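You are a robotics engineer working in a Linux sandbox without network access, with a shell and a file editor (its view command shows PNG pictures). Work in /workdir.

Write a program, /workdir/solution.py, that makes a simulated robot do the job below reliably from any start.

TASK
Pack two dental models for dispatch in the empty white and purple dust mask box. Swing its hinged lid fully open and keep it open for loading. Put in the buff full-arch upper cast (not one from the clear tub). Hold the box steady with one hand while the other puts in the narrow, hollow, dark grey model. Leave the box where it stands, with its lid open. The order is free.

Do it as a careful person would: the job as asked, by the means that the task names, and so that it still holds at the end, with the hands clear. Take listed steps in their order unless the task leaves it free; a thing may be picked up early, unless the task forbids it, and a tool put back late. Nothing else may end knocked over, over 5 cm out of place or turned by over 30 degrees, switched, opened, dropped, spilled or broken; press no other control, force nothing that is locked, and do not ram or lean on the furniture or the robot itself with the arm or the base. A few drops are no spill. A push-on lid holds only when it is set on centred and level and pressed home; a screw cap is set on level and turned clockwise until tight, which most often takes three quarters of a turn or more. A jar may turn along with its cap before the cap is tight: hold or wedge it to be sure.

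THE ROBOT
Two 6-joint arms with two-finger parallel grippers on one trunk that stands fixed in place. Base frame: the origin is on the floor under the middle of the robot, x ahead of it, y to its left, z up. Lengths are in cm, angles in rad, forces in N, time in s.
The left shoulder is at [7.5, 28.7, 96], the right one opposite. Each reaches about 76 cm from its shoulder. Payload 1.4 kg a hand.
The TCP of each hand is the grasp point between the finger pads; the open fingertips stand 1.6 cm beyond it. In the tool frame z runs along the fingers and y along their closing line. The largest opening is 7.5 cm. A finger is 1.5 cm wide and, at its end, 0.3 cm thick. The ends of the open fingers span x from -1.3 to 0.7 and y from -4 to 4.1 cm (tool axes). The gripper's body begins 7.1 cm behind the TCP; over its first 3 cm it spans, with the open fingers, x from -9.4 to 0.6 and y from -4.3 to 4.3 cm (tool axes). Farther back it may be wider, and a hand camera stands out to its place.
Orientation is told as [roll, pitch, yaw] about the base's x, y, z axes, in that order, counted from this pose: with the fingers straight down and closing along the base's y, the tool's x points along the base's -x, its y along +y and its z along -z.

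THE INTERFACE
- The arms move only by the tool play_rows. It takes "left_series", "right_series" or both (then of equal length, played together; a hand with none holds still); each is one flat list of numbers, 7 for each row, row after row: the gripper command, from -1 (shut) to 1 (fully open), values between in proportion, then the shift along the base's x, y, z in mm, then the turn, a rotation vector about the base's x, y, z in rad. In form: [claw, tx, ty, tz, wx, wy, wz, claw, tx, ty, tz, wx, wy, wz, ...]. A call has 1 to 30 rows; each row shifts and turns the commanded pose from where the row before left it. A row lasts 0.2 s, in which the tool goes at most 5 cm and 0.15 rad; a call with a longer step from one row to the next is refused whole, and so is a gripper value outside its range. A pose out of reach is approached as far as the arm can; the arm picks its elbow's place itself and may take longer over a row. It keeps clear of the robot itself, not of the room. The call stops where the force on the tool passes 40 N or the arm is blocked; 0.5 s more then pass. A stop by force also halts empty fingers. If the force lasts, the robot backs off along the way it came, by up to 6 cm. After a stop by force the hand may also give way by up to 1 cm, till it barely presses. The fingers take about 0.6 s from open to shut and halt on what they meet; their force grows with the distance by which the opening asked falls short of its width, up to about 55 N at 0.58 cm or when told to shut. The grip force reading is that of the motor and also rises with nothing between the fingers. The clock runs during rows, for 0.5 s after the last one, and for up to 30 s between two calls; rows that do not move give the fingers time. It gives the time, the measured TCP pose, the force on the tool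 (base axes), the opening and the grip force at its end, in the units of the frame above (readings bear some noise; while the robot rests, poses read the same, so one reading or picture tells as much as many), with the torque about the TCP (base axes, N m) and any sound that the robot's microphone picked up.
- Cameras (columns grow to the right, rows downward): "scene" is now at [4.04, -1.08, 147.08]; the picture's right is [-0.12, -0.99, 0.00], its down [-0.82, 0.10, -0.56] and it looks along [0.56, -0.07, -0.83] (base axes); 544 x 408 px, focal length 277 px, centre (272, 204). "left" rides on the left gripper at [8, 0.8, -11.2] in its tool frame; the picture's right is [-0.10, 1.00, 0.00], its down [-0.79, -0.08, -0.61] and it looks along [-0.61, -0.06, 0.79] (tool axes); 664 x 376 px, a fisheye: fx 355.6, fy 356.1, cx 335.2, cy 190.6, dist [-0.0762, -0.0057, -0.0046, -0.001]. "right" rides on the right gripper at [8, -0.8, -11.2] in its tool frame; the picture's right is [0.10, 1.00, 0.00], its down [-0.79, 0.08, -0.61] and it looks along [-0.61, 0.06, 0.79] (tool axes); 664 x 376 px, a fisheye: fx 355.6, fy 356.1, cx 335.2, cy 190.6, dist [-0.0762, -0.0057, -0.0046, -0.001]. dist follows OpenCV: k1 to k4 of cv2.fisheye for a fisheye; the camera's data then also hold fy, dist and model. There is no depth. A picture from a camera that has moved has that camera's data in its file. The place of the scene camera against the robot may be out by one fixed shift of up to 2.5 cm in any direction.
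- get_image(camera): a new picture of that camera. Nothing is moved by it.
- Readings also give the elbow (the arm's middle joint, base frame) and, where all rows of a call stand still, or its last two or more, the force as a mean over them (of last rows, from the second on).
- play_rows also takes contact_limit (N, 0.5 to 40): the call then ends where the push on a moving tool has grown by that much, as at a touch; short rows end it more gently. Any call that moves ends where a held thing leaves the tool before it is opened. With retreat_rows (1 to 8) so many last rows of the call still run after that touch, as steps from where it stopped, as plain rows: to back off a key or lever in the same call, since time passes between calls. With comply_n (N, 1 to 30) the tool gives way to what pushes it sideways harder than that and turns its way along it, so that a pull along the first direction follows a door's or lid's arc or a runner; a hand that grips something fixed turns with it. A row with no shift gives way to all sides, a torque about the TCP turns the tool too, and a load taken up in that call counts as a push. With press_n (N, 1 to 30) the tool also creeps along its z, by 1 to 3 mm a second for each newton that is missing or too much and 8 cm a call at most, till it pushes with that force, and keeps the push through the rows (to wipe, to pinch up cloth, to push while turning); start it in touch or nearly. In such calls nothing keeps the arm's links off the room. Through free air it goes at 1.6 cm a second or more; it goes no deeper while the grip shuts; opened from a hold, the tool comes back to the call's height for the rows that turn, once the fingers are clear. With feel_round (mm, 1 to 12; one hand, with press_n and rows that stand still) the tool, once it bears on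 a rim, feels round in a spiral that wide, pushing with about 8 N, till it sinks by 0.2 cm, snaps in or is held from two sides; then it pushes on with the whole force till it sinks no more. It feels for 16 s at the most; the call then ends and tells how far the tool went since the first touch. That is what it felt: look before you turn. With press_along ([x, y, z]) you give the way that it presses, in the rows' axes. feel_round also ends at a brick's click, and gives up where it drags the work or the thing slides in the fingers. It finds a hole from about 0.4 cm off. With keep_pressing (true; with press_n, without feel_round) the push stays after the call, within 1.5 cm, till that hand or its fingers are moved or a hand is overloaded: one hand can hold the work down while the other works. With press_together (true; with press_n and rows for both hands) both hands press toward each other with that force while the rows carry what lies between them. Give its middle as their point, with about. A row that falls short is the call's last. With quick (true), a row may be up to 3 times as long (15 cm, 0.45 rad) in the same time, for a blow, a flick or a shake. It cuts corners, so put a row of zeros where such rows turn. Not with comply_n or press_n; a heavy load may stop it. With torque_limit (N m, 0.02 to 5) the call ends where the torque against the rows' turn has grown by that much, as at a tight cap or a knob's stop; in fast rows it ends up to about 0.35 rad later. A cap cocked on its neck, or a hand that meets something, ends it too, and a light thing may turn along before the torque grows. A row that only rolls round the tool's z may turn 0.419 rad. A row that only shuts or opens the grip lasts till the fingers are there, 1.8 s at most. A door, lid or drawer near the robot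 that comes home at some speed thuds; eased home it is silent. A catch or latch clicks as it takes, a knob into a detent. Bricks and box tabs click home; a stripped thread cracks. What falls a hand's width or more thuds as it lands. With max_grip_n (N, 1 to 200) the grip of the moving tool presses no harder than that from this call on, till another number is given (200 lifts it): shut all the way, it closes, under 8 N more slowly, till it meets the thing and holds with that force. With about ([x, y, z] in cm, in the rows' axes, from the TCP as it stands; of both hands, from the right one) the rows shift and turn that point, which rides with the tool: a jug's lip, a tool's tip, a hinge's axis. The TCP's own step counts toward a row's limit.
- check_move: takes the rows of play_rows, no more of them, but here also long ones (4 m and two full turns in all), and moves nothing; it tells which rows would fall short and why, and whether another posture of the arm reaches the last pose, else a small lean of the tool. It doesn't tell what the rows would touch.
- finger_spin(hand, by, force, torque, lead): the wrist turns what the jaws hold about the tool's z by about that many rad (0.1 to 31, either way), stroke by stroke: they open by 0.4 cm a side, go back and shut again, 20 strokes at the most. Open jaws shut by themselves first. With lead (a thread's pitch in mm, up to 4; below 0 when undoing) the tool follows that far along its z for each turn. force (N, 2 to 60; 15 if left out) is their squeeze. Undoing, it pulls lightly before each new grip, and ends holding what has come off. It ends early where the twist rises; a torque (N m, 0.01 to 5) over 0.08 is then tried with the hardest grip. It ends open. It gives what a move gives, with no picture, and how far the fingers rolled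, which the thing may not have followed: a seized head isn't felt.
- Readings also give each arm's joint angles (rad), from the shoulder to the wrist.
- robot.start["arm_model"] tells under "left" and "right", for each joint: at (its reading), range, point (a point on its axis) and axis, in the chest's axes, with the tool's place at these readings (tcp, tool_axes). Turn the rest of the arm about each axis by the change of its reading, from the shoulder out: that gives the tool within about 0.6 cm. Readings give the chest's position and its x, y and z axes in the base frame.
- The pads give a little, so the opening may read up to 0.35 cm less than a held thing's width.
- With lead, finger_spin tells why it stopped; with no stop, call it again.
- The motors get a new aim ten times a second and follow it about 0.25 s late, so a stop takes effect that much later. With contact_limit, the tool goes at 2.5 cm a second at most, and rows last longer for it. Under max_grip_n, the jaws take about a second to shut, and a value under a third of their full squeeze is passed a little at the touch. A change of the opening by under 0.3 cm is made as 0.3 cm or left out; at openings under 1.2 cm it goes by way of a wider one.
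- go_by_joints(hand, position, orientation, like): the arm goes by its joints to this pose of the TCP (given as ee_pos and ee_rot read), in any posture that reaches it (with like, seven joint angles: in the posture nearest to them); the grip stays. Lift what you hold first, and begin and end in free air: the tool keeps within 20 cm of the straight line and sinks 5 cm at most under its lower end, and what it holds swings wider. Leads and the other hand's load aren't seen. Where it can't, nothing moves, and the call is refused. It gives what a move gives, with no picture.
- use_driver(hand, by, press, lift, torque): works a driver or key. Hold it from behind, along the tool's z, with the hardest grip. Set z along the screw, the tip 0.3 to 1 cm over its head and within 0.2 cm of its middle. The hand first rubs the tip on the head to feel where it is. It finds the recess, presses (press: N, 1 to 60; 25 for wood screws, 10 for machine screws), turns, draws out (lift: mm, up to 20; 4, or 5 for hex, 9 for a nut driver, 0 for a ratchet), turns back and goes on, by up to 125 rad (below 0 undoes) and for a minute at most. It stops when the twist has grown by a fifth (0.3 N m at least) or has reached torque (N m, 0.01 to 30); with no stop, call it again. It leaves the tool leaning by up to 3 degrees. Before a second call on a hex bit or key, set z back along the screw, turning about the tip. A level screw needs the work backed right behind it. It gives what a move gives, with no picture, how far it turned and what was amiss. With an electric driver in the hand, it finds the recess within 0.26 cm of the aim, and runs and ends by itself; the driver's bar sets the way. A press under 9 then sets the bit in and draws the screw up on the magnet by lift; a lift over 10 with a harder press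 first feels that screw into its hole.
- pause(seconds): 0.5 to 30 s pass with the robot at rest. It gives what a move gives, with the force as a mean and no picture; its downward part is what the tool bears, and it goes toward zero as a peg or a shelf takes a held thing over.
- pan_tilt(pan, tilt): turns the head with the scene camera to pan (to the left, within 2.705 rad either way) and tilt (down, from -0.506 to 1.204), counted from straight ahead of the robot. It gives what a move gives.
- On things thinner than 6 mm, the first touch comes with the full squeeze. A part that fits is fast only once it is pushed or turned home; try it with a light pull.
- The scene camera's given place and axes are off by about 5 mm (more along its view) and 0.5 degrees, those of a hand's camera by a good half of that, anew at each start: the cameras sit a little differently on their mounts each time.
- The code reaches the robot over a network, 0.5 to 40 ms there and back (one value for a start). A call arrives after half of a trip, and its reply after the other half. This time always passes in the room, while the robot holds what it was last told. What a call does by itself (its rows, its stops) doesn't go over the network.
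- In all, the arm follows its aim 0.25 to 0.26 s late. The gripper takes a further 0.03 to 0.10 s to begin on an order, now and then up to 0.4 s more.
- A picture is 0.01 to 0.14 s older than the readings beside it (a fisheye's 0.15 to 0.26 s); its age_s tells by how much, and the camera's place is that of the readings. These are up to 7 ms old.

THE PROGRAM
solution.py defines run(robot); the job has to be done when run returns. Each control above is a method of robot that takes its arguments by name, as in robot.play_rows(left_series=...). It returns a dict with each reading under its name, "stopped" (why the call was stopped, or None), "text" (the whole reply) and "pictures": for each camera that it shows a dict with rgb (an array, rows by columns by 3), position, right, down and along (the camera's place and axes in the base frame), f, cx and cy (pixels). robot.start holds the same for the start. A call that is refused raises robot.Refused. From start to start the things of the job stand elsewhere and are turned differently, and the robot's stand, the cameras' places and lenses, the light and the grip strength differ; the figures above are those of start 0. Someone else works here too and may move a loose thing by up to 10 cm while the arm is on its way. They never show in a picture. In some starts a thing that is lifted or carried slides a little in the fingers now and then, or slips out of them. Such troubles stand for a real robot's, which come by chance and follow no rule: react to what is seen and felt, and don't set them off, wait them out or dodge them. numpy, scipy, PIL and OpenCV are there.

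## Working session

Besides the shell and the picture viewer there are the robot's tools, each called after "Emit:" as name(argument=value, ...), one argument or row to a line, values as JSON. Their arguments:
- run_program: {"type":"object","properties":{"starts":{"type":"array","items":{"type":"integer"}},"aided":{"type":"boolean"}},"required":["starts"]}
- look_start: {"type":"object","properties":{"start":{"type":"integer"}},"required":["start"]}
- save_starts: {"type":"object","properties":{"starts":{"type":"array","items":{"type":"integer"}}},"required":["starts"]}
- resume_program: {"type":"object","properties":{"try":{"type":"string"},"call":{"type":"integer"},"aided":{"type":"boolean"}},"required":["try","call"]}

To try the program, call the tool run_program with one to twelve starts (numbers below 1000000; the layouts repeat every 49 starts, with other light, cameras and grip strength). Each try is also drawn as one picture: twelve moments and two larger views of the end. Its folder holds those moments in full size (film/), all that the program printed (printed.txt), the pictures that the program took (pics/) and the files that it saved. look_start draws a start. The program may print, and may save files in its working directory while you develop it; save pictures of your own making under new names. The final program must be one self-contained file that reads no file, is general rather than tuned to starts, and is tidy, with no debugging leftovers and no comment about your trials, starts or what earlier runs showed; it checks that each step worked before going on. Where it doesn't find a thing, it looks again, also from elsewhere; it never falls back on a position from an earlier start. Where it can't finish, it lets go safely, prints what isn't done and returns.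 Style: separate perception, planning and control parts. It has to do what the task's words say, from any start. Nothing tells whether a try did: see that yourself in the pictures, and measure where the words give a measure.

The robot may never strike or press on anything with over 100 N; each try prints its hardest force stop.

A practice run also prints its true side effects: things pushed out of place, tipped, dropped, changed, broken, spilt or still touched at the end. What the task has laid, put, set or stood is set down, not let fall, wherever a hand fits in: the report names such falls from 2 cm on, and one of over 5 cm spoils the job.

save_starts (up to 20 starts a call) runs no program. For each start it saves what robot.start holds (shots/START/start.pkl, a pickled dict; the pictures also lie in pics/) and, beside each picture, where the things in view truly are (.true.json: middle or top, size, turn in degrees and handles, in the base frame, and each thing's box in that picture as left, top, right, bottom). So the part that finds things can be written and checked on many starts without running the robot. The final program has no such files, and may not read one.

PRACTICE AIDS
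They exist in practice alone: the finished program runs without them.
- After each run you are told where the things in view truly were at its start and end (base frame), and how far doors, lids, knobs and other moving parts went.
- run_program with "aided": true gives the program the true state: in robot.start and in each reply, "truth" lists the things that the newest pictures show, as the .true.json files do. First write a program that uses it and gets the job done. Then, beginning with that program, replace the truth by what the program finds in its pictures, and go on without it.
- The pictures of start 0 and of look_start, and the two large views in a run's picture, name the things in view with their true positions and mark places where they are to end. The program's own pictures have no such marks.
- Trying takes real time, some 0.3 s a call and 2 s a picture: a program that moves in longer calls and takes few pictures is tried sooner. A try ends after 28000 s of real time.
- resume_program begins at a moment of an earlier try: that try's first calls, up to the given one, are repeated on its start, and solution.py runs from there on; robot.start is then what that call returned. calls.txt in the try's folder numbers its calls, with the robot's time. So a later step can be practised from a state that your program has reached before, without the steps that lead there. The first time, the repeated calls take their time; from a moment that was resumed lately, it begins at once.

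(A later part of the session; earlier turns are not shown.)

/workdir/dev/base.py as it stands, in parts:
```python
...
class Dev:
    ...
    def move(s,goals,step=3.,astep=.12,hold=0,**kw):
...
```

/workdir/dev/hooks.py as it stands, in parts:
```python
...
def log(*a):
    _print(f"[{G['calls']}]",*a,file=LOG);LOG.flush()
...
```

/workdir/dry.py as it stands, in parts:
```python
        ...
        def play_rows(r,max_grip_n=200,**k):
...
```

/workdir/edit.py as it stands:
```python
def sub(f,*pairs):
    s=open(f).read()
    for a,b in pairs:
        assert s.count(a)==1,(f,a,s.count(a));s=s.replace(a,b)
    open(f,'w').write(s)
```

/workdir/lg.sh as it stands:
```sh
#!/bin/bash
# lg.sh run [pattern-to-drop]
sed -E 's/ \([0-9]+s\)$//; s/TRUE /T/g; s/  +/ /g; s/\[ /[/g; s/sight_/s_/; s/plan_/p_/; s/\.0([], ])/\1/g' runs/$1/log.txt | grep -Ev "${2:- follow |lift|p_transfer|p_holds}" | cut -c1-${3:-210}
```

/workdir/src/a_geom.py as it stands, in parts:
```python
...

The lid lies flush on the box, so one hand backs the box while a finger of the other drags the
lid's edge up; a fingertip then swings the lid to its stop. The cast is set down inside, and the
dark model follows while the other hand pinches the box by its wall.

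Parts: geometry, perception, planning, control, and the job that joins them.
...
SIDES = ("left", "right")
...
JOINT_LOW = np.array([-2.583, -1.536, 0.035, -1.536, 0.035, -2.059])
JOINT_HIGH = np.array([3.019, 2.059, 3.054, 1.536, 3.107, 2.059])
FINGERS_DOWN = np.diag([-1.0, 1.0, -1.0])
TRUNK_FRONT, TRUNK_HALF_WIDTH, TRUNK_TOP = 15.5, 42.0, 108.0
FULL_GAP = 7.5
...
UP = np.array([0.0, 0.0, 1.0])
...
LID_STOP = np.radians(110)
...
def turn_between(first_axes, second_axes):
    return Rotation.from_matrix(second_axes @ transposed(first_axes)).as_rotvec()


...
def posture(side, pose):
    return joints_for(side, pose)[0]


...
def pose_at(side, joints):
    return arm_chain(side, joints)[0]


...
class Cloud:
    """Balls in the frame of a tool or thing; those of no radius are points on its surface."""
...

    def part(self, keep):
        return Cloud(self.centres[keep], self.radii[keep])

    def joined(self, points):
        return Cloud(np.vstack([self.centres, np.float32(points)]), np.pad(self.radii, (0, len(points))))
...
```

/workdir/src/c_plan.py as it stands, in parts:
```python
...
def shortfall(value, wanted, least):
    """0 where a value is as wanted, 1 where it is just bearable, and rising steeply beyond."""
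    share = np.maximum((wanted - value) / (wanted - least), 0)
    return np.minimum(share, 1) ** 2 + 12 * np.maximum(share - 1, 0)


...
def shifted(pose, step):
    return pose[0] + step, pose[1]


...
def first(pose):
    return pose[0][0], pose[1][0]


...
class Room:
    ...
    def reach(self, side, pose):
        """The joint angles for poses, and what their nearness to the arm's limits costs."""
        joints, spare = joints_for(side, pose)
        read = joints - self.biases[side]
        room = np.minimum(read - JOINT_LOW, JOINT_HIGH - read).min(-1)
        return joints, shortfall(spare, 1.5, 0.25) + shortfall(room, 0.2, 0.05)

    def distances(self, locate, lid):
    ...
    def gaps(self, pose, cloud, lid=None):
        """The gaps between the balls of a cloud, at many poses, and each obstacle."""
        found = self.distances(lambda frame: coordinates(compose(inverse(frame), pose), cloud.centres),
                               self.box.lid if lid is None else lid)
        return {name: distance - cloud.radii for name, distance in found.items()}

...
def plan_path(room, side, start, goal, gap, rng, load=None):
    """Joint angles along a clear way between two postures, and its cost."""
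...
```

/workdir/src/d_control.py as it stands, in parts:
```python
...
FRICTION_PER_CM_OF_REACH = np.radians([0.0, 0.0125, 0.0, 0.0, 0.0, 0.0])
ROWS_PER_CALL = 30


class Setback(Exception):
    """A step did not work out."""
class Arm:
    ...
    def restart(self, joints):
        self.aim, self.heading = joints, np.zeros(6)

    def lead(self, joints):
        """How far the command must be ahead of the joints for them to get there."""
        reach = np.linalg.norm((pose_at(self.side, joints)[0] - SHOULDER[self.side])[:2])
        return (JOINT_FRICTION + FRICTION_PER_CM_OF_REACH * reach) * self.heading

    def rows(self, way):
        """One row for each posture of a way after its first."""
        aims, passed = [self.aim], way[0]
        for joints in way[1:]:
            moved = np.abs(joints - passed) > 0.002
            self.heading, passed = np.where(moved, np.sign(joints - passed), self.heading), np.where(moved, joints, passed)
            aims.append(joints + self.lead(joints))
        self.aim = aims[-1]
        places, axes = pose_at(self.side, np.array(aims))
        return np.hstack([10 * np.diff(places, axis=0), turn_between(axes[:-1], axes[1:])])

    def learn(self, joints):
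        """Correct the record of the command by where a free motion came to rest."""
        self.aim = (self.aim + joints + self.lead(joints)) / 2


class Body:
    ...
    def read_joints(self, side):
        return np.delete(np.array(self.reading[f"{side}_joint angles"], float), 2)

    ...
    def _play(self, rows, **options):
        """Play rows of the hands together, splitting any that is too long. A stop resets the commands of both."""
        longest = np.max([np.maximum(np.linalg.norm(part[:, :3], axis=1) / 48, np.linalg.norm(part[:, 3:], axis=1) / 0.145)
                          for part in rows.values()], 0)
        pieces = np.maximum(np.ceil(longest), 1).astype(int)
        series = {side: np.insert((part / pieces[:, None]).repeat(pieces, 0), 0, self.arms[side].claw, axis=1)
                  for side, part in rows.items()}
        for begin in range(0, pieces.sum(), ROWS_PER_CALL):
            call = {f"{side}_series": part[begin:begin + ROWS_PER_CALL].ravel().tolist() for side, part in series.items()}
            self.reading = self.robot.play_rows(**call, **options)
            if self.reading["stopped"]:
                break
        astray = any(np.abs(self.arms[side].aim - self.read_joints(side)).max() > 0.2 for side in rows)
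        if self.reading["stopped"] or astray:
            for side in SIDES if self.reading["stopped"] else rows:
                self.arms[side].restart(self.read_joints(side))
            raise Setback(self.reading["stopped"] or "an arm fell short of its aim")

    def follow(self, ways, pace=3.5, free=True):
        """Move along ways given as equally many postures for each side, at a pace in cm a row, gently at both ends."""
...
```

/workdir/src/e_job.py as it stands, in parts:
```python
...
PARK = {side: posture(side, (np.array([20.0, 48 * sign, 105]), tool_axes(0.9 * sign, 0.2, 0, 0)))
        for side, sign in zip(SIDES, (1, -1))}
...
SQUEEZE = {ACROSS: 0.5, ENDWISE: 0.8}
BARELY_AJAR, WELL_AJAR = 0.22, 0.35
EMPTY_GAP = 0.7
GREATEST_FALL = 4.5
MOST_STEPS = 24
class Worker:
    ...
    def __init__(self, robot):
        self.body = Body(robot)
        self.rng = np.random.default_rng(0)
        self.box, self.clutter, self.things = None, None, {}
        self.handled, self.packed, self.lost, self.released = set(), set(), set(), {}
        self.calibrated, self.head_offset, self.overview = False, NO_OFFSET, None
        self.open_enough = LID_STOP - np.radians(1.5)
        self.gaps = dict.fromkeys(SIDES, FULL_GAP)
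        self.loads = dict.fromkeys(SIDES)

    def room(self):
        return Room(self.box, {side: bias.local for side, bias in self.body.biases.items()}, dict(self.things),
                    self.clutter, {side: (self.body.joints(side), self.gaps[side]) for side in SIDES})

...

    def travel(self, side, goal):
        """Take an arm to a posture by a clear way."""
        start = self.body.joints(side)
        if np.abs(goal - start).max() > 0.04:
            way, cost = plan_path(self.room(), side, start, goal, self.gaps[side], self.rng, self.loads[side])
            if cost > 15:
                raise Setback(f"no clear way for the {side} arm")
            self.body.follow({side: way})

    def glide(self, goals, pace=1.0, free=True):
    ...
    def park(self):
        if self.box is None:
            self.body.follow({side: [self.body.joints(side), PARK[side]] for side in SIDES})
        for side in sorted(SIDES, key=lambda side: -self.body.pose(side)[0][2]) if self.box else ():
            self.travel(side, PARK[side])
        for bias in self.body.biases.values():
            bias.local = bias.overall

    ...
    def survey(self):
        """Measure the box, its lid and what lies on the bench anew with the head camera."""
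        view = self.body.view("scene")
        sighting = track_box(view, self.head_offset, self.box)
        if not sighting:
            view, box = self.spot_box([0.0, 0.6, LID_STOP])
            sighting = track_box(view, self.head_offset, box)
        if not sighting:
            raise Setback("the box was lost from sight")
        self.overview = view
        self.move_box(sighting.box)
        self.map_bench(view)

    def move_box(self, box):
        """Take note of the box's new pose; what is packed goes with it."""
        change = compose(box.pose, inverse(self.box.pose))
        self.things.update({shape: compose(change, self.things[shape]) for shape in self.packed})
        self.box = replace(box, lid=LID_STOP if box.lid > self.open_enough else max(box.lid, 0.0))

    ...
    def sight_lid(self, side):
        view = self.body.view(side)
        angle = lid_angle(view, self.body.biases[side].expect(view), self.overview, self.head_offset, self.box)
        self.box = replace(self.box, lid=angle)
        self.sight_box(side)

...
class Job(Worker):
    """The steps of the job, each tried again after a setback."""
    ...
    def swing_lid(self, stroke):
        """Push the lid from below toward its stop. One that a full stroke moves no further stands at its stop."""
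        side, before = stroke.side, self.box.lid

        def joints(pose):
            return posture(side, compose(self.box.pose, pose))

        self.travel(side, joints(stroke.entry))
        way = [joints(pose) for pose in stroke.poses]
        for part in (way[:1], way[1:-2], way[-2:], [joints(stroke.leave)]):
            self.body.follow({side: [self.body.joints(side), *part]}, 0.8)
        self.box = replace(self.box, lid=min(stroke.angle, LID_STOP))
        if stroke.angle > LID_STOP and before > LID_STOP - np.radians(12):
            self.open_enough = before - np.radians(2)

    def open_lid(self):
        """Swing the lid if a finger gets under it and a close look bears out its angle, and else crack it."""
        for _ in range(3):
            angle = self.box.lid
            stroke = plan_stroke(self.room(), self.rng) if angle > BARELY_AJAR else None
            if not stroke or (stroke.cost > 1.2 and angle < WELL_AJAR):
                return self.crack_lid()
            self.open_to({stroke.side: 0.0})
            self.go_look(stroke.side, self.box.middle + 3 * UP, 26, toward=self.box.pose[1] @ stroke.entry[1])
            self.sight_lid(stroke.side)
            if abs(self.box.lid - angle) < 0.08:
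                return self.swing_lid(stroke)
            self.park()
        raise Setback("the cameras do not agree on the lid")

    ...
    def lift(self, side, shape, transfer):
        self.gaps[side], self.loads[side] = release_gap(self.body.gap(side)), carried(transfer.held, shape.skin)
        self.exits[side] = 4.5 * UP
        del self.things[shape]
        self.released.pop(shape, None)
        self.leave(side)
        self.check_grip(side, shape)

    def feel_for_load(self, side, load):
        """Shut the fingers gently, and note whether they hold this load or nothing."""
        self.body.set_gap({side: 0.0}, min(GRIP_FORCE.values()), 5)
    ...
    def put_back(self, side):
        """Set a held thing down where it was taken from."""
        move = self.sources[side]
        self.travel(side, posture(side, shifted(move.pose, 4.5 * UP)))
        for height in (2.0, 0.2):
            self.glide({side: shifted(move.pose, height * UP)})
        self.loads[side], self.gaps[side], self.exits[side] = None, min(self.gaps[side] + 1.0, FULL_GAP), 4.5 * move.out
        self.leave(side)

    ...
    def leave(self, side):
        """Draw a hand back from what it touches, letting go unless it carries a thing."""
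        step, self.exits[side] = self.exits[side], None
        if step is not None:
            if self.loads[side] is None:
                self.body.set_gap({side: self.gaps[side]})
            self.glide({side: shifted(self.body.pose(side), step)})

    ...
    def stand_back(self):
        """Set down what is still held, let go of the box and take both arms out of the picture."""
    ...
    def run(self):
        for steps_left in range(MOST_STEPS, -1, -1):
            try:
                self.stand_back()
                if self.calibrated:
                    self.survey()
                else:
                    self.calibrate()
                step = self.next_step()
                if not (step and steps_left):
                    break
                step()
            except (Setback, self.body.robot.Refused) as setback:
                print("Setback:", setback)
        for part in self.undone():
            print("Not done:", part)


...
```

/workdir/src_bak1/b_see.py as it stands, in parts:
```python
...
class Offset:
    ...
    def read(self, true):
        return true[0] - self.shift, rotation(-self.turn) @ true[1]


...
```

```bash
cd /workdir && ./lg.sh 030_start71 'follow|gap|plan_path' 150 | head -60
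```

```text
[14] calibrate box 64.2 7.4 159 lid 0 T[64.1, 7.5] 160 t0 lid -0 L[-0. -0.1 0.2 -0.2 0.1 -0.7] R[-1.4 1. -0.2 1. -1.6 4.8] H[0.39 -0.1 -0.58] <452 1.0
[14] p_crack 0.00 ang 41 [5.1 -4.6] b16 [5.8 4.6] b13
[17] s_box #5 l box 64.2 7.4 159 lid 0 T[64.1, 7.5] 160 t0 lid -0 [0.1 -0.2 0.3 -0.6 -0.4 -1. ] d[0.03 -0.29 0.05] <269 0.87 l0>
[20] s_box #6 r box 64.2 7.4 159 lid 0 T[64.1, 7.5] 160 t0 lid -0 [-1.6 0.6 -0.3 1.2 -2.7 4.8] d[0.12 0.13 0.23] <123 0.79 l0>
[30] bear_on l -1.2 [0.29 0.81 -0.09] r -1.5 [0.21 -0.7 0.16]
[31] lift T[64.6, 8] 162 t0 lid 42 77.4 [61.15, 11.9, 86.5] [57.63, 4.15, 80.61]
[32] lift T[64.5, 7.8] 163 t0 lid 43 77.4 [61.92, 13.92, 86.61] [55.91, 1.67, 80.38]
[36] survey #7 box 64.7 7.7 162 lid 45 T[64.5, 7.8] 163 t0 lid 43 <262 0.84 l48> <243 0.86 l45> b[49.8 -12.5 75.3] 132 up1 d[48.4 27.7 75.3] 178 up1 |
[36] p_stroke l 0.00 ->119
[38] lid_angle 43
[39] s_box #9 l box 64.7 7.7 162 lid 43 T[64.5, 7.8] 163 t0 lid 43 [0.1 -0.1 0.3 -0.8 -0.1 -0.8] d[0.07 -0.1 -0.06] <85 0.71 l42> <84 0.68 l43>
[46] survey #10 box 64.6 7.7 163 lid 106 T[64.5, 7.8] 163 t0 lid 110 <217 0.83 l106> <201 0.80 l107> b[50. -12.5 75.3] 132 up1 d[48.5 27.5 75.3] 177 u
[46] p_stroke l 0.00 ->119
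[49] lid_angle 109
[50] s_box #12 l box 64.6 7.7 163 lid 110 T[64.5, 7.8] 163 t0 lid 110 [0.1 -0.1 0.2 -0.6 -0.3 -0.4] d[-0.03 -0.08 0.04] <286 0.87 l105> <279 0.84 l92>
[58] survey #13 box 64.6 7.7 163 lid 106 T[64.5, 7.8] 163 t0 lid 110 <217 0.83 l106> <201 0.80 l107> b[50. -12.5 75.3] 131 up1 d[48.5 27.4 75.3] 175 u
[58] p_stroke l 0.00 ->119
[60] lid_angle 110
[61] s_box #15 l box 64.6 7.7 163 lid 110 T[64.5, 7.8] 163 t0 lid 110 [0.1 -0.2 0.2 -0.6 -0.1 -0.3] d[-0.03 -0.07 0.06] <224 0.83 l110> <222 0.82 l110
[69] survey #16 box 64.6 7.7 163 lid 106 T[64.5, 7.8] 163 t0 lid 110 <216 0.83 l106> <199 0.80 l107> b[50.2 -12.4 75.3] 137 up1 d[48.5 27.7 75.3] 175 
[69] p_stroke l 0.00 ->119
[71] lid_angle 110
[72] s_box #18 l box 64.6 7.7 163 lid 110 T[64.5, 7.8] 163 t0 lid 110 [-0. -0.2 0.2 -0.6 0.1 -0.3] d[0.04 0.12 0.03] <229 0.79 l110> <227 0.78 l110>
[80] survey #19 box 64.6 7.7 163 lid 106 T[64.5, 7.8] 163 t0 lid 110 <215 0.82 l106> <200 0.80 l107> b[50. -12.2 75.3] 125 up1 d[48.5 27.5 75.3] 174 u
[80] p_stroke l 0.00 ->119
[82] lid_angle 109
[83] s_box #21 l box 64.6 7.7 163 lid 110 T[64.5, 7.8] 163 t0 lid 110 [0.3 -0.2 0.2 -0.6 -0. -0.2] d[-0.07 -0.17 0.05] <202 0.90 l109> <201 0.90 l109>
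[90] survey #22 box 64.6 7.7 163 lid 106 T[64.5, 7.7] 163 t0 lid 110 <215 0.83 l106> <201 0.80 l107> b[50. -12.7 75.3] 131 up1 d[48.5 27.7 75.3] 177 u
[90] p_stroke l 0.00 ->119
[92] lid_angle 108
[93] s_box #24 l box 64.6 7.7 163 lid 110 T[64.5, 7.7] 163 t0 lid 110 [0.3 -0.2 0.2 -0.7 0.2 -0. ] d[0.05 -0.1 0.04] <220 0.82 l109> <220 0.82 l108>
[101] survey #25 box 64.6 7.7 163 lid 106 T[64.5, 7.7] 163 t0 lid 110 <219 0.83 l106> <200 0.79 l107> b[50. -12.4 75.3] 129 up1 d[48.4 27.7 75.3] 178 
[101] p_stroke l 0.00 ->119
[103] lid_angle 110
[104] s_box #27 l box 64.6 7.7 163 lid 110 T[64.5, 7.7] 163 t0 lid 110 [0.2 -0.2 0.3 -0.7 -0. -0.3] d[-0.01 -0.08 0.01] <197 0.79 l110> <195 0.78 l110
[112] survey #28 box 64.6 7.7 163 lid 106 T[64.5, 7.7] 163 t0 lid 110 <213 0.82 l106> <198 0.79 l107> b[50. -12.3 75.3] 135 up1 d[48.5 27.7 75.3] 178 
[112] p_stroke l 0.00 ->119
[115] lid_angle 107
[116] s_box #30 l box 64.6 7.7 163 lid 110 T[64.5, 7.7] 163 t0 lid 110 [0.2 -0.1 0.2 -0.5 0.2 -0.3] d[-0.03 0. -0.02] <266 0.88 l109> <261 0.87 l108>
[124] survey #31 box 64.6 7.7 163 lid 106 T[64.5, 7.7] 163 t0 lid 110 <215 0.82 l106> <198 0.79 l107> b[50. -12.4 75.3] 135 up1 d[48.6 27.5 75.3] 172 
[124] p_stroke l 0.00 ->119
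[126] lid_angle 109
[127] s_box #33 l box 64.6 7.7 163 lid 110 T[64.5, 7.7] 163 t0 lid 110 [0. -0.1 0.2 -0.6 -0.1 -0.1] d[0.07 0.07 0.02] <169 0.79 l79> <160 0.76 l109>
[134] survey #34 box 64.6 7.7 163 lid 106 T[64.5, 7.7] 163 t0 lid 110 <215 0.82 l106> <199 0.79 l107> b[50.2 -12.5 75.3] 141 up1 d[48.4 27.9 75.3] 180
[134] p_stroke l 0.00 ->119
[136] lid_angle 110
[137] s_box #36 l box 64.6 7.7 163 lid 110 T[64.5, 7.7] 163 t0 lid 110 [0.1 -0.1 0.2 -0.7 -0.2 -0.4] d[0.05 -0.02 0.01] <201 0.92 l110> <197 0.91 l110
[144] survey #37 box 64.6 7.6 163 lid 106 T[64.5, 7.7] 163 t0 lid 110 <214 0.82 l106> <198 0.79 l108> b[49.9 -12.2 75.3] 129 up1 d[48.4 27.9 75.3] -17
[144] p_stroke l 0.00 ->119
[146] lid_angle 109
[147] s_box #39 l box 64.6 7.6 163 lid 110 T[64.5, 7.7] 163 t0 lid 110 [0.3 -0.2 0.2 -0.6 0. -0.1] d[-0.06 -0.09 0.05] <212 0.85 l109> <210 0.85 l109>
[154] survey #40 box 64.6 7.6 163 lid 106 T[64.5, 7.7] 163 t0 lid 110 <215 0.82 l106> <197 0.79 l108> b[50. -12.5 75.3] 129 up1 d[48.5 27.5 75.3] 175 
[154] p_stroke l 0.00 ->119
[156] lid_angle 109
[157] s_box #42 l box 64.6 7.6 163 lid 110 T[64.5, 7.7] 163 t0 lid 110 [0.2 -0.1 0.2 -0.7 -0.1 -0.2] d[-0.01 -0.05 0.01] <170 0.79 l109> <168 0.79 l10
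[164] survey #43 box 64.5 7.6 163 lid 106 T[64.4, 7.6] 163 t0 lid 110 <219 0.84 l106> <200 0.80 l107> b[49.8 -12.5 75.3] 132 up1 d[48.7 27.6 75.3] 175
[164] p_stroke l 0.00 ->119
[166] lid_angle 108
[167] s_box #45 l box 64.5 7.6 163 lid 110 T[64.4, 7.6] 163 t0 lid 110 [0.2 -0.2 0.2 -0.7 -0. -0. ] d[-0.02 -0.1 0.07] <214 0.83 l109> <211 0.82 l109>
[174] survey #46 box 64.5 7.6 163 lid 106 T[64.4, 7.6] 163 t0 lid 110 <216 0.83 l106> <201 0.80 l107> b[50. -12.3 75.3] 132 up1 d[48.5 27.7 75.3] 178 
```

```bash
cd /workdir && ./lg.sh 030_start49 'lift|shots' 230 | sed -n 1,200p | awk 'NR>20' | grep -n "" | sed -n 1,200p | grep -v "p_stroke\|lid_angle" | head -90 | tail -75 | cut -c1-220
```

```text
16:[62] NOTE ['stopped in row 6 (right hand): the held thing left the tool; the commanded pose is now the measured one'] stopped in row 6 (right hand): the held thing left the tool; the commanded pose is now the measured
17:[62] PRINT Setback: stopped in row 6 (right hand): the held thing left the tool; the commanded pose is now the measured one T[63.3, -5.1] 154 t0 lid 110.0
18:[64] set_gap r gap 0 F 0.1
19:[67] survey #17 box 63.2 -4.8 154 lid 103 T[63.3, -5.1] 154 t0 lid 110 <222 0.87 l103> <206 0.85 l105> d[63.9 18.6 75.3] 156 up1 b[54.1 -19.9 76. ] 161 up-0.5 | T[55.3, -20.5, 75.4] 138 t0 T[64.1, 18.3, 75.4] 158 t0
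22:[70] s_box #19 l box 63.2 -4.8 154 lid 110 T[63.3, -5.1] 154 t0 lid 110 [0.3 -3.3 4.9 -4.6 0.2 -2.6] d[-0.13 -0.03 0.08] <189 0.80 l108> <186 0.79 l110>
25:[74] s_box #21 l box 63.2 -4.8 154 lid 110 T[63.3, -5.1] 154 t0 lid 110 [0.1 -3.4 5. -4.8 0.3 -2.7] d[0.02 0.15 0.09] <193 0.77 l109> <192 0.77 l109>
26:[82] survey #22 box 63.2 -4.8 154 lid 103 T[63.3, -5.1] 154 t0 lid 110 <226 0.89 l103> <222 0.84 l102> d[63.9 18.6 75.3] 158 up1 b[55.4 -20.6 75.3] 143 up1 | T[55.3, -20.5, 75.4] 138 t0 T[64.1, 18.3, 75.4] 158 t0
29:[85] s_box #24 l box 63.2 -4.8 154 lid 110 T[63.3, -5.1] 154 t0 lid 110 [0.6 -3.5 4.9 -4.7 0.5 -2.3] d[-0.15 -0.21 0.18] <250 0.83 l110> <247 0.82 l110>
32:[89] s_box #26 l box 63.2 -4.8 154 lid 110 T[63.3, -5.1] 154 t0 lid 110 [0.3 -3.5 5. -4.7 0.4 -2.6] d[-0. 0.04 0.14] <213 0.82 l110> <212 0.81 l110>
33:[97] survey #27 box 63.2 -4.8 154 lid 110 T[63.3, -5.1] 154 t0 lid 110 <226 0.88 l103> <222 0.81 l101> d[63.9 18.6 75.3] 155 up1 b[54.1 -19.9 76. ] 159 up-0.5 | T[55.3, -20.5, 75.4] 138 t0 T[64.1, 18.3, 75.4] 158 t0
34:[97] p_transfer l dark model 1.58 fall 1.9 at [2.8 0.3 3.3] -91 up1.0
35:[97] p_holds pinch 0 [3. -5.] pinch 0 [9. 2.] press 5 [8. 1.]
36:[97] p_transfer l dark model 58.87 fall 4.7 at [5.3 1.5 6.2] -66 up0.0
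37:[97] p_transfer l dark model 13.15 fall 4.1 at [-2.7 -2.2 5.5] 48 up0.0
38:[97] p_transfer l dark model 8.00 fall 3.8 at [1. -2.1 5.2] 31 up0.3
39:[97] p_transfer l dark model 13.44 fall 4.1 at [-1.2 -0.1 5.5] 109 up0.9
40:[97] p_transfer r dark model 27.96 fall 2.1 at [4. -0.1 3.5] 5 up0.8
41:[97] p_holds pinch 0 [-0. -5.] press 5.2 [8. -2.] press 5.1 [5. -4.]
42:[97] p_roles dark model l 13 press 5.0
43:[97] p_transfer r buff cast 6.86 fall 3.8 at [-0.2 1.3 5.2] -30 up-0.6
44:[97] p_transfer l buff cast 4.73 fall 1.9 at [-2.5 -2.1 3.3] -5 up-0.0
45:[97] p_roles buff cast l 4.7 
46:[101] s_thing #28 l True [56.1 -20.9 75.3] 137 up1 T[55.3, -20.5, 75.4] 138 t0
47:[101] p_transfer l buff cast 24.96 fall 2.9 at [-2.5 0.5 4.3] -18 up0.9
48:[103] s_closely #29 l True [56.5 -20.9 75.9] 136 up1 T[55.3, -20.5, 75.4] 138 t0
49:[108] follow l [0.32 -0.47 1.1 ]
50:[109] follow l [0.2 -0.33 1. ]
51:[109] descend l [0.1 0. 0.2] [0. -0. 0.1] [-0. -0. 0.1] [-0.2 0.2 0.3] [-0.3 0.2 1.1] [-0.5 0.3 1. ]
52:[110] follow l [0.24 -0.39 1.44]
53:[112] set_gap l gap 1.15 F 32.0
54:[113] PRINT Setback: the fingers did not shut well on the buff cast T[63.3, -5.1] 154 t0 lid 110.0
55:[115] follow l [-0.4 0.59 -1.42]
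56:[118] survey #32 box 63.3 -4.8 154 lid 110 T[63.4, -5.1] 154 t0 lid 110 <231 0.90 l103> <226 0.82 l102> d[63.9 18.7 75.3] 155 up1 b[57.9 -20.5 75.3] 149 up1 | T[58, -20.5, 75.4] 144 t0 T[64.1, 18.3, 75.4] 158 t0
57:[118] p_transfer l dark model 1.61 fall 2 at [2. 0.9 3.4] -99 up1.0
58:[118] p_holds pinch 0.1 [2. -5.] pinch 0 [9. 2.] press 5 [7. -2.]
59:[118] p_transfer l dark model 47.90 fall 5.4 at [2.3 0.3 6.8] -25 up0.0
60:[118] p_transfer l dark model 13.34 fall 4.1 at [-2.7 -2.1 5.5] 49 up0.0
61:[118] p_transfer l dark model 21.33 fall 4.3 at [0.1 0.1 5.7] 115 up0.9
62:[118] p_transfer l dark model 27.77 fall 5.1 at [1.2 -1.9 6.5] 39 up0.3
63:[118] p_transfer r dark model 28.60 fall 2.2 at [4. -0.1 3.6] 4 up0.8
64:[118] p_holds pinch 0 [-0. -5.] press 5.3 [8. -2.] press 5.1 [5. -3.]
65:[118] p_roles dark model l 13.4 pinch 0.0
66:[118] p_transfer r buff cast 5.09 fall 3.8 at [2.6 0.7 5.2] -47 up0.9
67:[118] p_transfer l buff cast 30.92 fall 3.8 at [2.5 0.1 5.2] -6 up1.0
68:[118] p_roles buff cast r 5.1 
69:[121] s_thing #33 r True [58.2 -20.6 75.3] 152 up1 T[58, -20.5, 75.4] 144 t0
70:[121] p_transfer r buff cast 5.01 fall 3.8 at [2.6 0.7 5.2] -47 up0.9
71:[123] s_closely #34 r True [58.2 -20.5 75.1] 149 up1 T[58, -20.5, 75.4] 144 t0
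72:[128] descend r [-0. -0. -0.1] [0.1 0. 0.2] [-0.2 0.1 -0.2] [0.1 -0. 0. ] [0.2 0.1 0.2]
73:[131] set_gap r gap 5.57 F 34.7
74:[135] s_box #37 r box 63.3 -4.8 154 lid 110 T[63.4, -5.1] 154 t0 lid 110 [0.4 1.1 -1.6 1.3 1.2 -0.7] d[-0.07 0.14 0.11] <273 0.77 l112>
75:[141] descend r [0.1 0. 0.4] [0. 0. -0.] [0. -0. 0.1] [-0.1 0.1 -0.2] [0. -0.1 0.2] [-0.1 0. -0.2]
76:[145] set_gap r gap 0 F 0.0
77:[147] s_in_box #40 r True [60.6 -4.3 75.4] 107 up0.9 T[61, -4.7, 75.8] 95 t0 T[63.4, -5.1] 154 t0 lid 110 <234 0.77 l111>
78:[149] s_in_box #41 r True [60.8 -4.6 75.3] 95 up1 T[61, -4.7, 75.8] 95 t0 T[63.4, -5.1] 154 t0 lid 110 <188 0.82 l111>
79:[151] survey #42 box 63.3 -4.8 154 lid 110 T[63.4, -5.1] 154 t0 lid 110 <204 0.82 l104> <205 0.77 l102> d[63.8 18.3 75.3] 152 up1 b[60.8 -4.6 75.3] 95 up1 | T[61, -4.7, 75.8] 95 t0 T[64.1, 18.3, 75.4] 158 t0
80:[151] p_transfer l dark model 2.35 fall 2.4 at [-3.9 -0.6 3.8] 40 up0.1
81:[151] p_holds pinch 0 [9. 2.] pinch 0.3 [4. -5.] press 5 [7. -0.]
82:[151] p_transfer l dark model 11.78 fall 3.9 at [-2.8 -2.2 5.3] 49 up0.1
83:[151] p_transfer l dark model 47.86 fall 4.7 at [3.7 0.4 6.1] 148 up0.2
84:[151] p_transfer l dark model 5.09 fall 3.3 at [-2.4 -2. 4.7] 37 up0.2
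85:[151] p_transfer l dark model 14.55 fall 4.1 at [-1.6 0.2 5.5] 108 up0.9
86:[151] p_transfer r dark model 24.86 fall 2.9 at [-0.2 -1.1 4.3] -94 up0.9
87:[151] p_holds pinch 0 [1. -5.] press 5 [9. -2.] press 5.1 [8. -3.]
88:[151] p_roles dark model l 10.1 press 5.0
89:[153] s_thing #43 l True [64.3 18.8 75.3] 159 up1 T[64.1, 18.3, 75.4] 158 t0
90:[153] p_transfer l dark model 5.67 fall 3.3 at [-2.4 -2. 4.8] 37 up0.2
91:[156] s_closely #44 l True [64.7 18.7 75.5] 159 up1 T[64.1, 18.3, 75.4] 158 t0
92:[161] descend l [-0.1 0.1 -0.3] [0.3 -0.1 0.3] [-0.2 0.1 -0.1] [0.2 -0.1 0.2] [0.2 -0.2 0.7]
93:[162] follow l [0.14 -0.2 1.19]
94:[164] set_gap l gap 3.08 F 15.9
95:[168] s_box #47 r box 63.3 -4.8 154 lid 110 T[63.4, -5.1] 154 t0 lid 110 [0.5 1.1 -1.3 1.4 1.2 -0.7] d[-0.16 0.09 -0.11] <80 0.92 l110>
96:[171] descend r [-0. 0.1 0.2] [-0. 0.1 0.1] [0.1 0. 0. ]
97:[176] bear_on r -0.9 [0.28 0.01 0.66]
98:[176] steady T[63.4, -5.1] 154 t0 lid 110.0
```

```bash
cd /workdir && ./lg.sh 030_start49 'lift|shots' 260 | awk -F'[][]' '$2>=176' | head -24; ./lg.sh 030_start108 'lift|shots' 240 | grep -n -B3 -A3 "fell short" | head -40; cat dry.py | head -80
```

```text
[176] bear_on r -0.9 [0.28 0.01 0.66]
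[176] steady T[63.4, -5.1] 154 t0 lid 110.0
[178] PRINT Setback: an arm fell short of its aim T[61.4, -7.8] 147 t0 lid 110.0
[180] set_gap l gap 2.88 F 16.0
[181] p_path l cost 28.4
[181] PRINT Setback: no clear way for the left arm T[61.4, -7.8] 147 t0 lid 110.0
[183] set_gap l gap 2.88 F 15.6
[184] p_path l cost 28.4
[184] PRINT Setback: no clear way for the left arm T[61.4, -7.8] 147 t0 lid 110.0
[186] set_gap l gap 2.88 F 15.8
[187] p_path l cost 28.4
[187] PRINT Setback: no clear way for the left arm T[61.4, -7.8] 147 t0 lid 110.0
[189] set_gap l gap 2.88 F 15.8
[190] p_path l cost 28.4
[190] PRINT Setback: no clear way for the left arm T[61.4, -7.8] 147 t0 lid 110.0
[192] set_gap l gap 2.88 F 15.8
[193] p_path l cost 28.4
[193] PRINT Setback: no clear way for the left arm T[61.4, -7.8] 147 t0 lid 110.0
[195] set_gap l gap 2.88 F 15.1
[196] p_path l cost 28.4
[196] PRINT Setback: no clear way for the left arm T[61.4, -7.8] 147 t0 lid 110.0
[198] set_gap l gap 2.86 F 16.2
[199] p_path l cost 28.4
[199] PRINT Setback: no clear way for the left arm T[61.4, -7.8] 147 t0 lid 110.0
38-[69] follow l [0.55 -0.1 1.31]
39-[69] descend l [0. 0.2 0. ] [-0.2 -0.1 -0. ] [0. -0. -0.1] [0.1 0. 0. ] [0.4 -0.2 0.9] [0.6 -0. 1.5] [0.6 -0.1 1.3]
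40-[70] NOTE ['left hand out of reach, approached as far as the arm can: row 1 (row 1: the arm is stretched; short by 0 cm and 0.07 rad)'] None
41:[71] PRINT Setback: an arm fell short of its aim T[68.1, 1.6] 97 t0 lid 110.0
42-[72] follow l [0.27 0.38 1.17]
43-[73] survey #16 box 67.9 1.6 98 lid 110 T[68.1, 1.6] 97 t0 lid 110 <237 0.90 l111> <235 0.90 l110> d[48.5 11.2 75.3] 140 up1 | T[68.5, 2.8, 75.8] 23 t0 T[48.8, 11.3, 75.4] 138 t0
44-[75] s_in_box #17 l True [68.2 2.7 75.3] 26 up1 T[68.5, 2.8, 75.8] 23 t0 T[68.1, 1.6] 97 t0 lid 110 <65 0.88 l110>
# offline dry run: ideal arms, perception replaced by the layout's truth. usage: dry.py starts...
import sys,os,glob,json,pickle,time,importlib.util,numpy as np
from multiprocessing import Pool
def one(s):
    os.makedirs(f'/tmp/dry{s}',exist_ok=True);os.chdir(f'/tmp/dry{s}')
    src=''.join(open(f).read() for f in sorted(glob.glob('/workdir/src/[a-e]*.py')))
    import types;M=types.ModuleType('sol');sys.modules['sol']=M;g=M.__dict__;exec(compile(src,'sol','exec'),g)
    T={t['name']:t for f in glob.glob(f'/workdir/shots/{s}/pics/*.true.json') for t in json.load(open(f))['things']}
    b=T['dust mask box'];P=lambda n:(np.array([*T[n]['centre'][:2],75.3]),M.about(2,np.radians(T[n]['yaw'])))
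    st=pickle.load(open(f'/workdir/shots/{s}/start.pkl','rb'))
    class R:
        Refused=KeyError
        def __init__(r):
            r.start=st;r.t=0;r.gap=dict.fromkeys(M.SIDES,7.5);r.width={}
            r.p={h:(np.array(st[h+'_ee_pos']),M.Rotation.from_euler('xyz',st[h+'_ee_rot']).as_matrix()@M.FINGERS_DOWN) for h in M.SIDES}
        def read(r):
            o=dict(time=r.t,stopped=None,text='')
            for h in M.SIDES:
                o[h+'_ee_pos']=r.p[h][0].round(2);o[h+'_ee_rot']=M.Rotation.from_matrix(r.p[h][1]@M.FINGERS_DOWN).as_euler('xyz')
                o[h+'_joint angles']=np.insert(M.joints_for(h,r.p[h])[0],2,0);o[h+'_finger_gap']=r.gap[h];o[h+'_grasp_force']=0
            return o
        def play_rows(r,max_grip_n=200,**k):
            for h in M.SIDES:
                rows=np.reshape(k.get(h+'_series',[]),(-1,7));assert len(rows)<=30
                for row in rows:
                    assert np.linalg.norm(row[1:4])<=50 and np.linalg.norm(row[4:])<=.15 and abs(row[0])<=1
                    r.p[h]=r.p[h][0]+row[1:4]/10,M.rotation(row[4:])@r.p[h][1]
                    if row[0]>-1: r.width.pop(h,0)
                    elif 15<max_grip_n<100 and r.p[h][0][2]<79: r.width[h]=W['width']
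                    r.gap[h]=max((row[0]+1)*3.75,r.width.get(h,0))
                if len(rows): n=len(rows)
            r.t+=.2*n+.5;return r.read()
        def pan_tilt(r,**k): return r.read()
    W={};M.JOINT_FRICTION=M.JOINT_FRICTION*0;M.FRICTION_PER_CM_OF_REACH=M.JOINT_FRICTION;Wk=M.Worker
    def calibrate(j):
        j.box=M.Box(*b['centre'][:2],np.radians(b['yaw']));j.things={M.CAST:P('buff upper cast'),M.MODEL:P('hollow printed model')}
        for h in M.SIDES: j.go_look(h,j.box.middle,28)
        j.park();j.calibrated=True
    Wk.calibrate=calibrate;Wk.survey=lambda j:j.move_box(j.box);Wk.sight_box=Wk.sight_lid=lambda j,*a,**k:None;Wk.sight_thing=lambda j,*a,**k:True;Wk.sight_closely=lambda j,*a,**k:True
    Wk.sight_in_box=lambda j,c,sh:(j.packed.add(sh),True)[1]
    if hasattr(Wk,'sight_held'): Wk.sight_held=lambda j,side,sh,held:held
    pt=M.plan_transfer
    def ptw(*a,**k): r=pt(*a,**k);W['width']=r.width;return r
    M.plan_transfer=ptw
    H=open('/workdir/dev/hooks.py').read().replace("if n=='get_image'","if 0").replace("if G.get('watch') and","if 0 and").replace("SHOTS=True","SHOTS=False");exec(compile(H,'hooks','exec'),g)
    t=time.time();M.run(R());L=open('log.txt').read().split('\n')
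    keep=[l.split('] ',1)[-1] for l in L if any(w in l for w in('plan_path','plan_look','PRINT','Error','plan_roles','bars'))]
    tr=[l.split('] ',1)[-1].split(' at')[0][14:]+' x'+l.split('[')[2].split()[0] for l,m in zip(L,L[1:]) if 'plan_transfer' in l and ('sight_closely' in m or 'plan_path' in m)]
    ho=[l.split('plan_holds ')[1][:9] for l in L if 'plan_holds' in l]
    import re
    return re.sub(r' \(\d+s\)|plan_|buff |dark ','',f"{s:2d} {time.time()-t:.0f}s {'; '.join(keep)} || {'; '.join(tr)}")
if __name__=='__main__':
    for r in Pool(2,maxtasksperchild=1).imap(one,[int(x) for x in sys.argv[1:]]): print(r,flush=True)
```

```bash
cd /workdir; ls dev; cat build.py
```

```text
base.py
hooks.py
split.py
verb.py
x1.py
x2.py
x3.py
x4.py
x5.py
x6.py
x7.py
x_joint.py
x_self.py
import sys,glob
s=''.join(open(f).read() for f in sorted(glob.glob('/workdir/src/[a-e]*.py')))
for f in sys.argv[1:]: s+=open(f'/workdir/dev/{f}.py').read()
open('/workdir/solution.py','w').write(s);compile(s,'s','exec');print(len(s.split('\n')),'lines')
```

```bash
cd /workdir && cp -r src src_bak6 && cat > /tmp/e1.py <<'EOF'
import sys; sys.path.insert(0,'/workdir')
from edit import sub
sub('src/a_geom.py',
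("JOINT_HIGH = np.array([3.019, 2.059, 3.054, 1.536, 3.107, 2.059])\n","JOINT_HIGH = np.array([3.019, 2.059, 3.054, 1.536, 3.107, 2.059])\nSTRAIGHTEST_ELBOW = 0.47\n"),
("""    def part(self, keep):
        return Cloud(self.centres[keep], self.radii[keep])

""",""),
("""The lid lies flush on the box, so one hand backs the box while a finger of the other drags the
lid's edge up; a fingertip then swings the lid to its stop. The cast is set down inside, and the
dark model follows while the other hand pinches the box by its wall.
""","""The lid lies flush on the box, so both hands squeeze its edges and lift it ajar; a fingertip then
swings it to its stop. The cast is set down inside, and the dark model follows while the other
hand holds the box by pinching a wall or, where there is no room for that, by pressing on its rim.
"""))
sub('src/c_plan.py',
("""        return joints, shortfall(spare, 1.5, 0.25) + shortfall(room, 0.2, 0.05)
""","""        stretch = np.maximum(shortfall(spare, 1.5, 0.25), shortfall(read[..., 2], 0.7, STRAIGHTEST_ELBOW - 0.03))
        return joints, stretch + shortfall(room, 0.2, 0.05)
"""))
sub('src/d_control.py',
("""ROWS_PER_CALL = 30
""","""BENDING = np.array([0.0, -0.49, 1.0, -0.51, 0.0, 0.0])
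ROWS_PER_CALL = 30
"""),
('''        """One row for each posture of a way after its first."""
''','''        """One row for each posture of a way after its first, with the elbow kept from snapping straight."""
'''),
("""            aims.append(joints + self.lead(joints))
""","""            aim = joints + self.lead(joints)
            aims.append(aim + BENDING * max(STRAIGHTEST_ELBOW - aim[2], 0))
"""),
("""    def learn(self, joints):
""","""    def astray(self, joints):
        aim, pose = pose_at(self.side, self.aim), pose_at(self.side, joints)
        return np.linalg.norm(aim[0] - pose[0]) > 4.0 or np.linalg.norm(turn_between(aim[1], pose[1])) > 0.2

    def learn(self, joints):
"""),
("""        astray = any(np.abs(self.arms[side].aim - self.read_joints(side)).max() > 0.2 for side in rows)
        if self.reading["stopped"] or astray:
""","""        if self.reading["stopped"] or any(self.arms[side].astray(self.read_joints(side)) for side in rows):
"""))
sub('src/e_job.py',
("""BARELY_AJAR, WELL_AJAR = 0.22, 0.35
""","""BARELY_AJAR, WELL_AJAR, NEARLY_OPEN, LID_PLAY = 0.22, 0.35, LID_STOP - 0.2, 0.035
"""),
("""        self.open_enough = LID_STOP - np.radians(1.5)
""","""        self.lid_reading, self.readings_at_stop = 0.0, []
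"""),
('''    def travel(self, side, goal):
        """Take an arm to a posture by a clear way."""
        start = self.body.joints(side)
        if np.abs(goal - start).max() > 0.04:
            way, cost = plan_path(self.room(), side, start, goal, self.gaps[side], self.rng, self.loads[side])
            if cost > 15:
                raise Setback(f"no clear way for the {side} arm")
            self.body.follow({side: way})
''','''    def stands_at(self, side, goal):
        return np.abs(goal - self.body.joints(side)).max() < 0.04

    def way_to(self, side, goal):
        return plan_path(self.room(), side, self.body.joints(side), goal, self.gaps[side], self.rng, self.loads[side])

    def travel(self, side, goal):
        """Take an arm to a posture by a clear way."""
        if not self.stands_at(side, goal):
            way, cost = self.way_to(side, goal)
            if cost > 15:
                raise Setback(f"no clear way for the {side} arm")
            self.body.follow({side: way})

    def retreat(self, goals):
        """Take arms to postures by the best ways there are: the clearer one first, and a tight one slowly."""
        due = [side for side in goals if not self.stands_at(side, goals[side])]
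        while due:
            side, way, cost = min(((side, *self.way_to(side, goals[side])) for side in due), key=lambda plan: plan[2])
            self.body.follow({side: way}, 3.5 if cost < 3 else 1.0)
            due.remove(side)
'''),
("""        for side in sorted(SIDES, key=lambda side: -self.body.pose(side)[0][2]) if self.box else ():
            self.travel(side, PARK[side])
""","""        else:
            self.retreat(PARK)
"""),
("""        self.overview = view
        self.move_box(sighting.box)
""","""        self.overview, self.lid_reading = view, sighting.box.lid
        at_stop = any(abs(self.lid_reading - reading) < LID_PLAY for reading in self.readings_at_stop)
        self.move_box(replace(sighting.box, lid=LID_STOP) if at_stop else sighting.box)
"""),
("lid=LID_STOP if box.lid > self.open_enough else","lid=LID_STOP if box.lid > LID_STOP - LID_PLAY else"),
("""        if stroke.angle > LID_STOP and before > LID_STOP - np.radians(12):
            self.open_enough = before - np.radians(2)
""","""        if stroke.angle > LID_STOP and before > NEARLY_OPEN:
            self.readings_at_stop.append(self.lid_reading)
"""),
("""            self.sight_lid(stroke.side)
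""","""            self.sight_lid(stroke.side)
            if self.box.lid == LID_STOP:
                return self.readings_at_stop.append(self.lid_reading)
"""),
("""        self.travel(side, posture(side, shifted(move.pose, 4.5 * UP)))
""","""        self.retreat({**PARK, side: posture(side, shifted(move.pose, 4.5 * UP))})
"""),
("""            self.leave(side)
            if self.loads[side] is not None:
                self.put_back(side)
""","""            self.leave(side)
        for side in SIDES:
            if self.loads[side] is not None:
                self.put_back(side)
"""),
("range(MOST_STEPS, -1, -1)","range(MOST_STEPS, -3, -1)"),
("if not (step and steps_left):","if not step or steps_left <= 0:"))
EOF
python /tmp/e1.py && grep -n "\.part(" src/*.py dev/*.py t_*.py | head; grep -n "def lid_angle" -A28 src/b_see.py; cat dev/x7.py | head -30
```

```text
453:def lid_angle(view, prior, overview, head_offset, box):
454-    """The angle that a hand's and the head's pictures bear out together; from one side alone, two can look alike."""
455-    close, far = BoxFitter(view), BoxFitter(overview)
456-    sightings = [close.fit(replace(box, lid=lid), (0.01, 0.001, 0.08), *prior, 1) for lid in LID_GUESSES]
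457-    return max(sightings, key=lambda s: close.evidence(s.box, s.offset) + far.evidence(s.box, head_offset)).box.lid
458-
459-
460-def align_hands(views, priors, box):
461-    """A sighting for each hand of the one box, either way round, that fits both hands' pictures best."""
462-    fitters = {side: BoxFitter(view) for side, view in views.items()}
463-    results = []
464-    for turn in (0.0, np.pi):
465-        guess = replace(box, yaw=wrapped(box.yaw + turn))
466-        alone = [fitter.fit(guess, (1.4, 0.05, 0.002), *priors[side], 4) for side, fitter in fitters.items()]
467-        weights = [(sighting.support * sighting.share) ** 2 + 1 for sighting in alone]
468-        guess = Box(*np.average([(s.box.x, s.box.y, s.box.yaw) for s in alone], 0, weights))
469-        both = {side: fitter.fit(guess, (0.01, 0.001, 0.002), *priors[side], 6) for side, fitter in fitters.items()}
470-        results.append((sum(sighting.support * sighting.share for sighting in both.values()), both))
471-    return max(results, key=lambda result: result[0])[1]
SPLIT=False
_bo=Worker.bear_on
def bo(s,m,f):
    r=_bo(s,m,f)
    for h in SIDES: s.body.view(h)
    log('forces',s.body.reading['left_ft_force'],s.body.reading['right_ft_force'],tb())
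    return r
Worker.bear_on=bo
def _run(robot):
    j=Job(robot);j.stand_back();j.calibrate();j.crack_lid()
```

```bash
cd /workdir && cat > dev/x8.py <<'EOF'

def _run(robot):
    j=Job(robot);j.stand_back();b=j.body;side='left'
    for trial,(lift,elb) in enumerate(((1.3,0.3),(1.45,0.2),(1.5,0.1))):
        goal=np.array([-0.3,lift,elb,0.6,1.57,0.0])
        global STRAIGHTEST_ELBOW
        STRAIGHTEST_ELBOW=-1
        try: b.follow({side:[b.joints(side),goal+BENDING*0.5,goal]})
        except Setback as e: log('setback',e)
        log('out',b.read_joints(side),b.arms[side].aim)
        r=robot.play_rows(left_series=[1,3,1,0,0,0,0]*2+[1,-3,-1,0,0,0,0]*1);b.reading=r;b.arms[side].restart(b.read_joints(side))
        log('pushed',b.read_joints(side))
        STRAIGHTEST_ELBOW=0.47
        try: b.follow({side:[b.joints(side),goal+BENDING*0.7]},1.0)
        except Setback as e: log('setback',e)
        log('back',b.read_joints(side),b.arms[side].aim)
EOF
python build.py hooks x8
```

```text
2450 lines
```

Emit:
run_program(
  starts=[49],
  aided=true,
)

```text
start 49: the program ran to its end; ended at 21 s after 10 calls; force stops 0; side effects: none; picture: runs/031_start49/film.png
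truly, at the start (base frame, cm): dust mask box lid middle [63.0, -5.0, 80.9], turned to -0.0 degrees (shut 0.0, open 110.0); buff upper cast middle [55.6, -20.5, 75.4], turned 138.0 degrees; dust mask box middle [63.0, -5.0, 77.4], turned 156.0 degrees; hollow printed model middle [64.1, 18.3, 75.4], turned 158.0 degrees; small base former middle [59.2, 28.7, 75.6], turned -90.0 degrees
truly, at the end (base frame, cm): dust mask box lid middle [63.0, -5.0, 80.9], turned to -0.0 degrees (shut 0.0, open 110.0); buff upper cast middle [55.6, -20.5, 75.4], turned 138.0 degrees; dust mask box middle [63.0, -5.0, 77.4], turned 156.0 degrees; hollow printed model middle [64.1, 18.3, 75.4], turned 158.0 degrees; yellow cast scrap middle [74.4, 41.6, 77.3], turned -58.0 degrees; yellow cast scrap middle [69.1, 39.4, 78.4], turned -157.0 degrees; handpiece rest middle [78.6, 52.8, 75.9], turned -144.0 degrees; yellow cast scrap middle [67.2, 39.4, 77.2], turned -146.0 degrees; blue impression tray middle [70.1, 37.1, 78.2], turned 139.0 degrees; clear tub middle [70.4, 36.5, 77.4], turned -148.0 degrees; coiled cord middle [70.4, 62.3, 75.1]; yellow cast scrap middle [67.8, 34.5, 77.4], turned -121.0 degrees; white cast scrap middle [64.2, 35.6, 76.7], turned -66.0 degrees; yellow cast scrap middle [75.2, 35.4, 75.4], turned -147.0 degrees; pink wax rod middle [57.8, 57.8, 74.2], turned -141.0 degrees; yellow cast scrap middle [69.5, 32.4, 77.8], turned -130.0 degrees
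truly, parts that move: dust mask box lid turns from 0 (shut) to 110 (open) degrees: -0 at the start, -0 to -0 on the way, -0 at the end; face mask box lid turns from 0 (shut) to 110 (open) degrees: -0 at the start, -0 to -0 on the way, -0 at the end; collet ring turns from 0 (shut) to 60 (open) degrees: 0 at the start, 0 to 0 on the way, 0 at the end
```

```bash
cd /workdir && cat runs/031_start49/log.txt | cut -c1-260; python build.py hooks
```

```text
[2] out [-0.3   1.25  0.4   0.55  1.56 -0.  ] [-0.3   1.29  0.35  0.58  1.56  0.  ]
[3]   NOTE ['left hand out of reach, approached as far as the arm can: row 2 (row 2: the arm is stretched; short by 0.5 cm and 0.0 rad)'] None
[3] pushed [-0.3   1.3   0.31  0.59  1.56 -0.  ]
[4] follow l [-0.06 -0.46 -1.01] (2s)
[4] back [-0.29  0.97  1.    0.25  1.57  0.  ] [-0.29  0.95  1.    0.24  1.58  0.  ]
[5] out [-0.3   1.4   0.32  0.54  1.57  0.  ] [-0.3   1.44  0.26  0.57  1.56  0.  ]
[6]   NOTE ['left hand out of reach, approached as far as the arm can: row 1 (row 1: the arm is stretched; short by 0.4 cm and 0.0 rad)'] None
[6] pushed [-0.3   1.4   0.32  0.54  1.57  0.  ]
[7] back [-0.29  1.12  0.9   0.24  1.57 -0.  ] [-0.29  1.1   0.9   0.24  1.57 -0.  ]
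[8] out [-0.3   1.39  0.33  0.48  1.56 -0.01] [-0.31  1.46  0.21  0.54  1.56 -0.01]
[9]   NOTE ['left hand out of reach, approached as far as the arm can: row 2 (row 2: the arm is stretched; short by 0.5 cm and 0.0 rad)'] None
[9] pushed [-0.3   1.41  0.3   0.49  1.56 -0.01]
[10] back [-0.3   1.17  0.8   0.25  1.57  0.  ] [-0.3   1.15  0.8   0.24  1.57  0.  ]
[10] END 20.9
2434 lines
```

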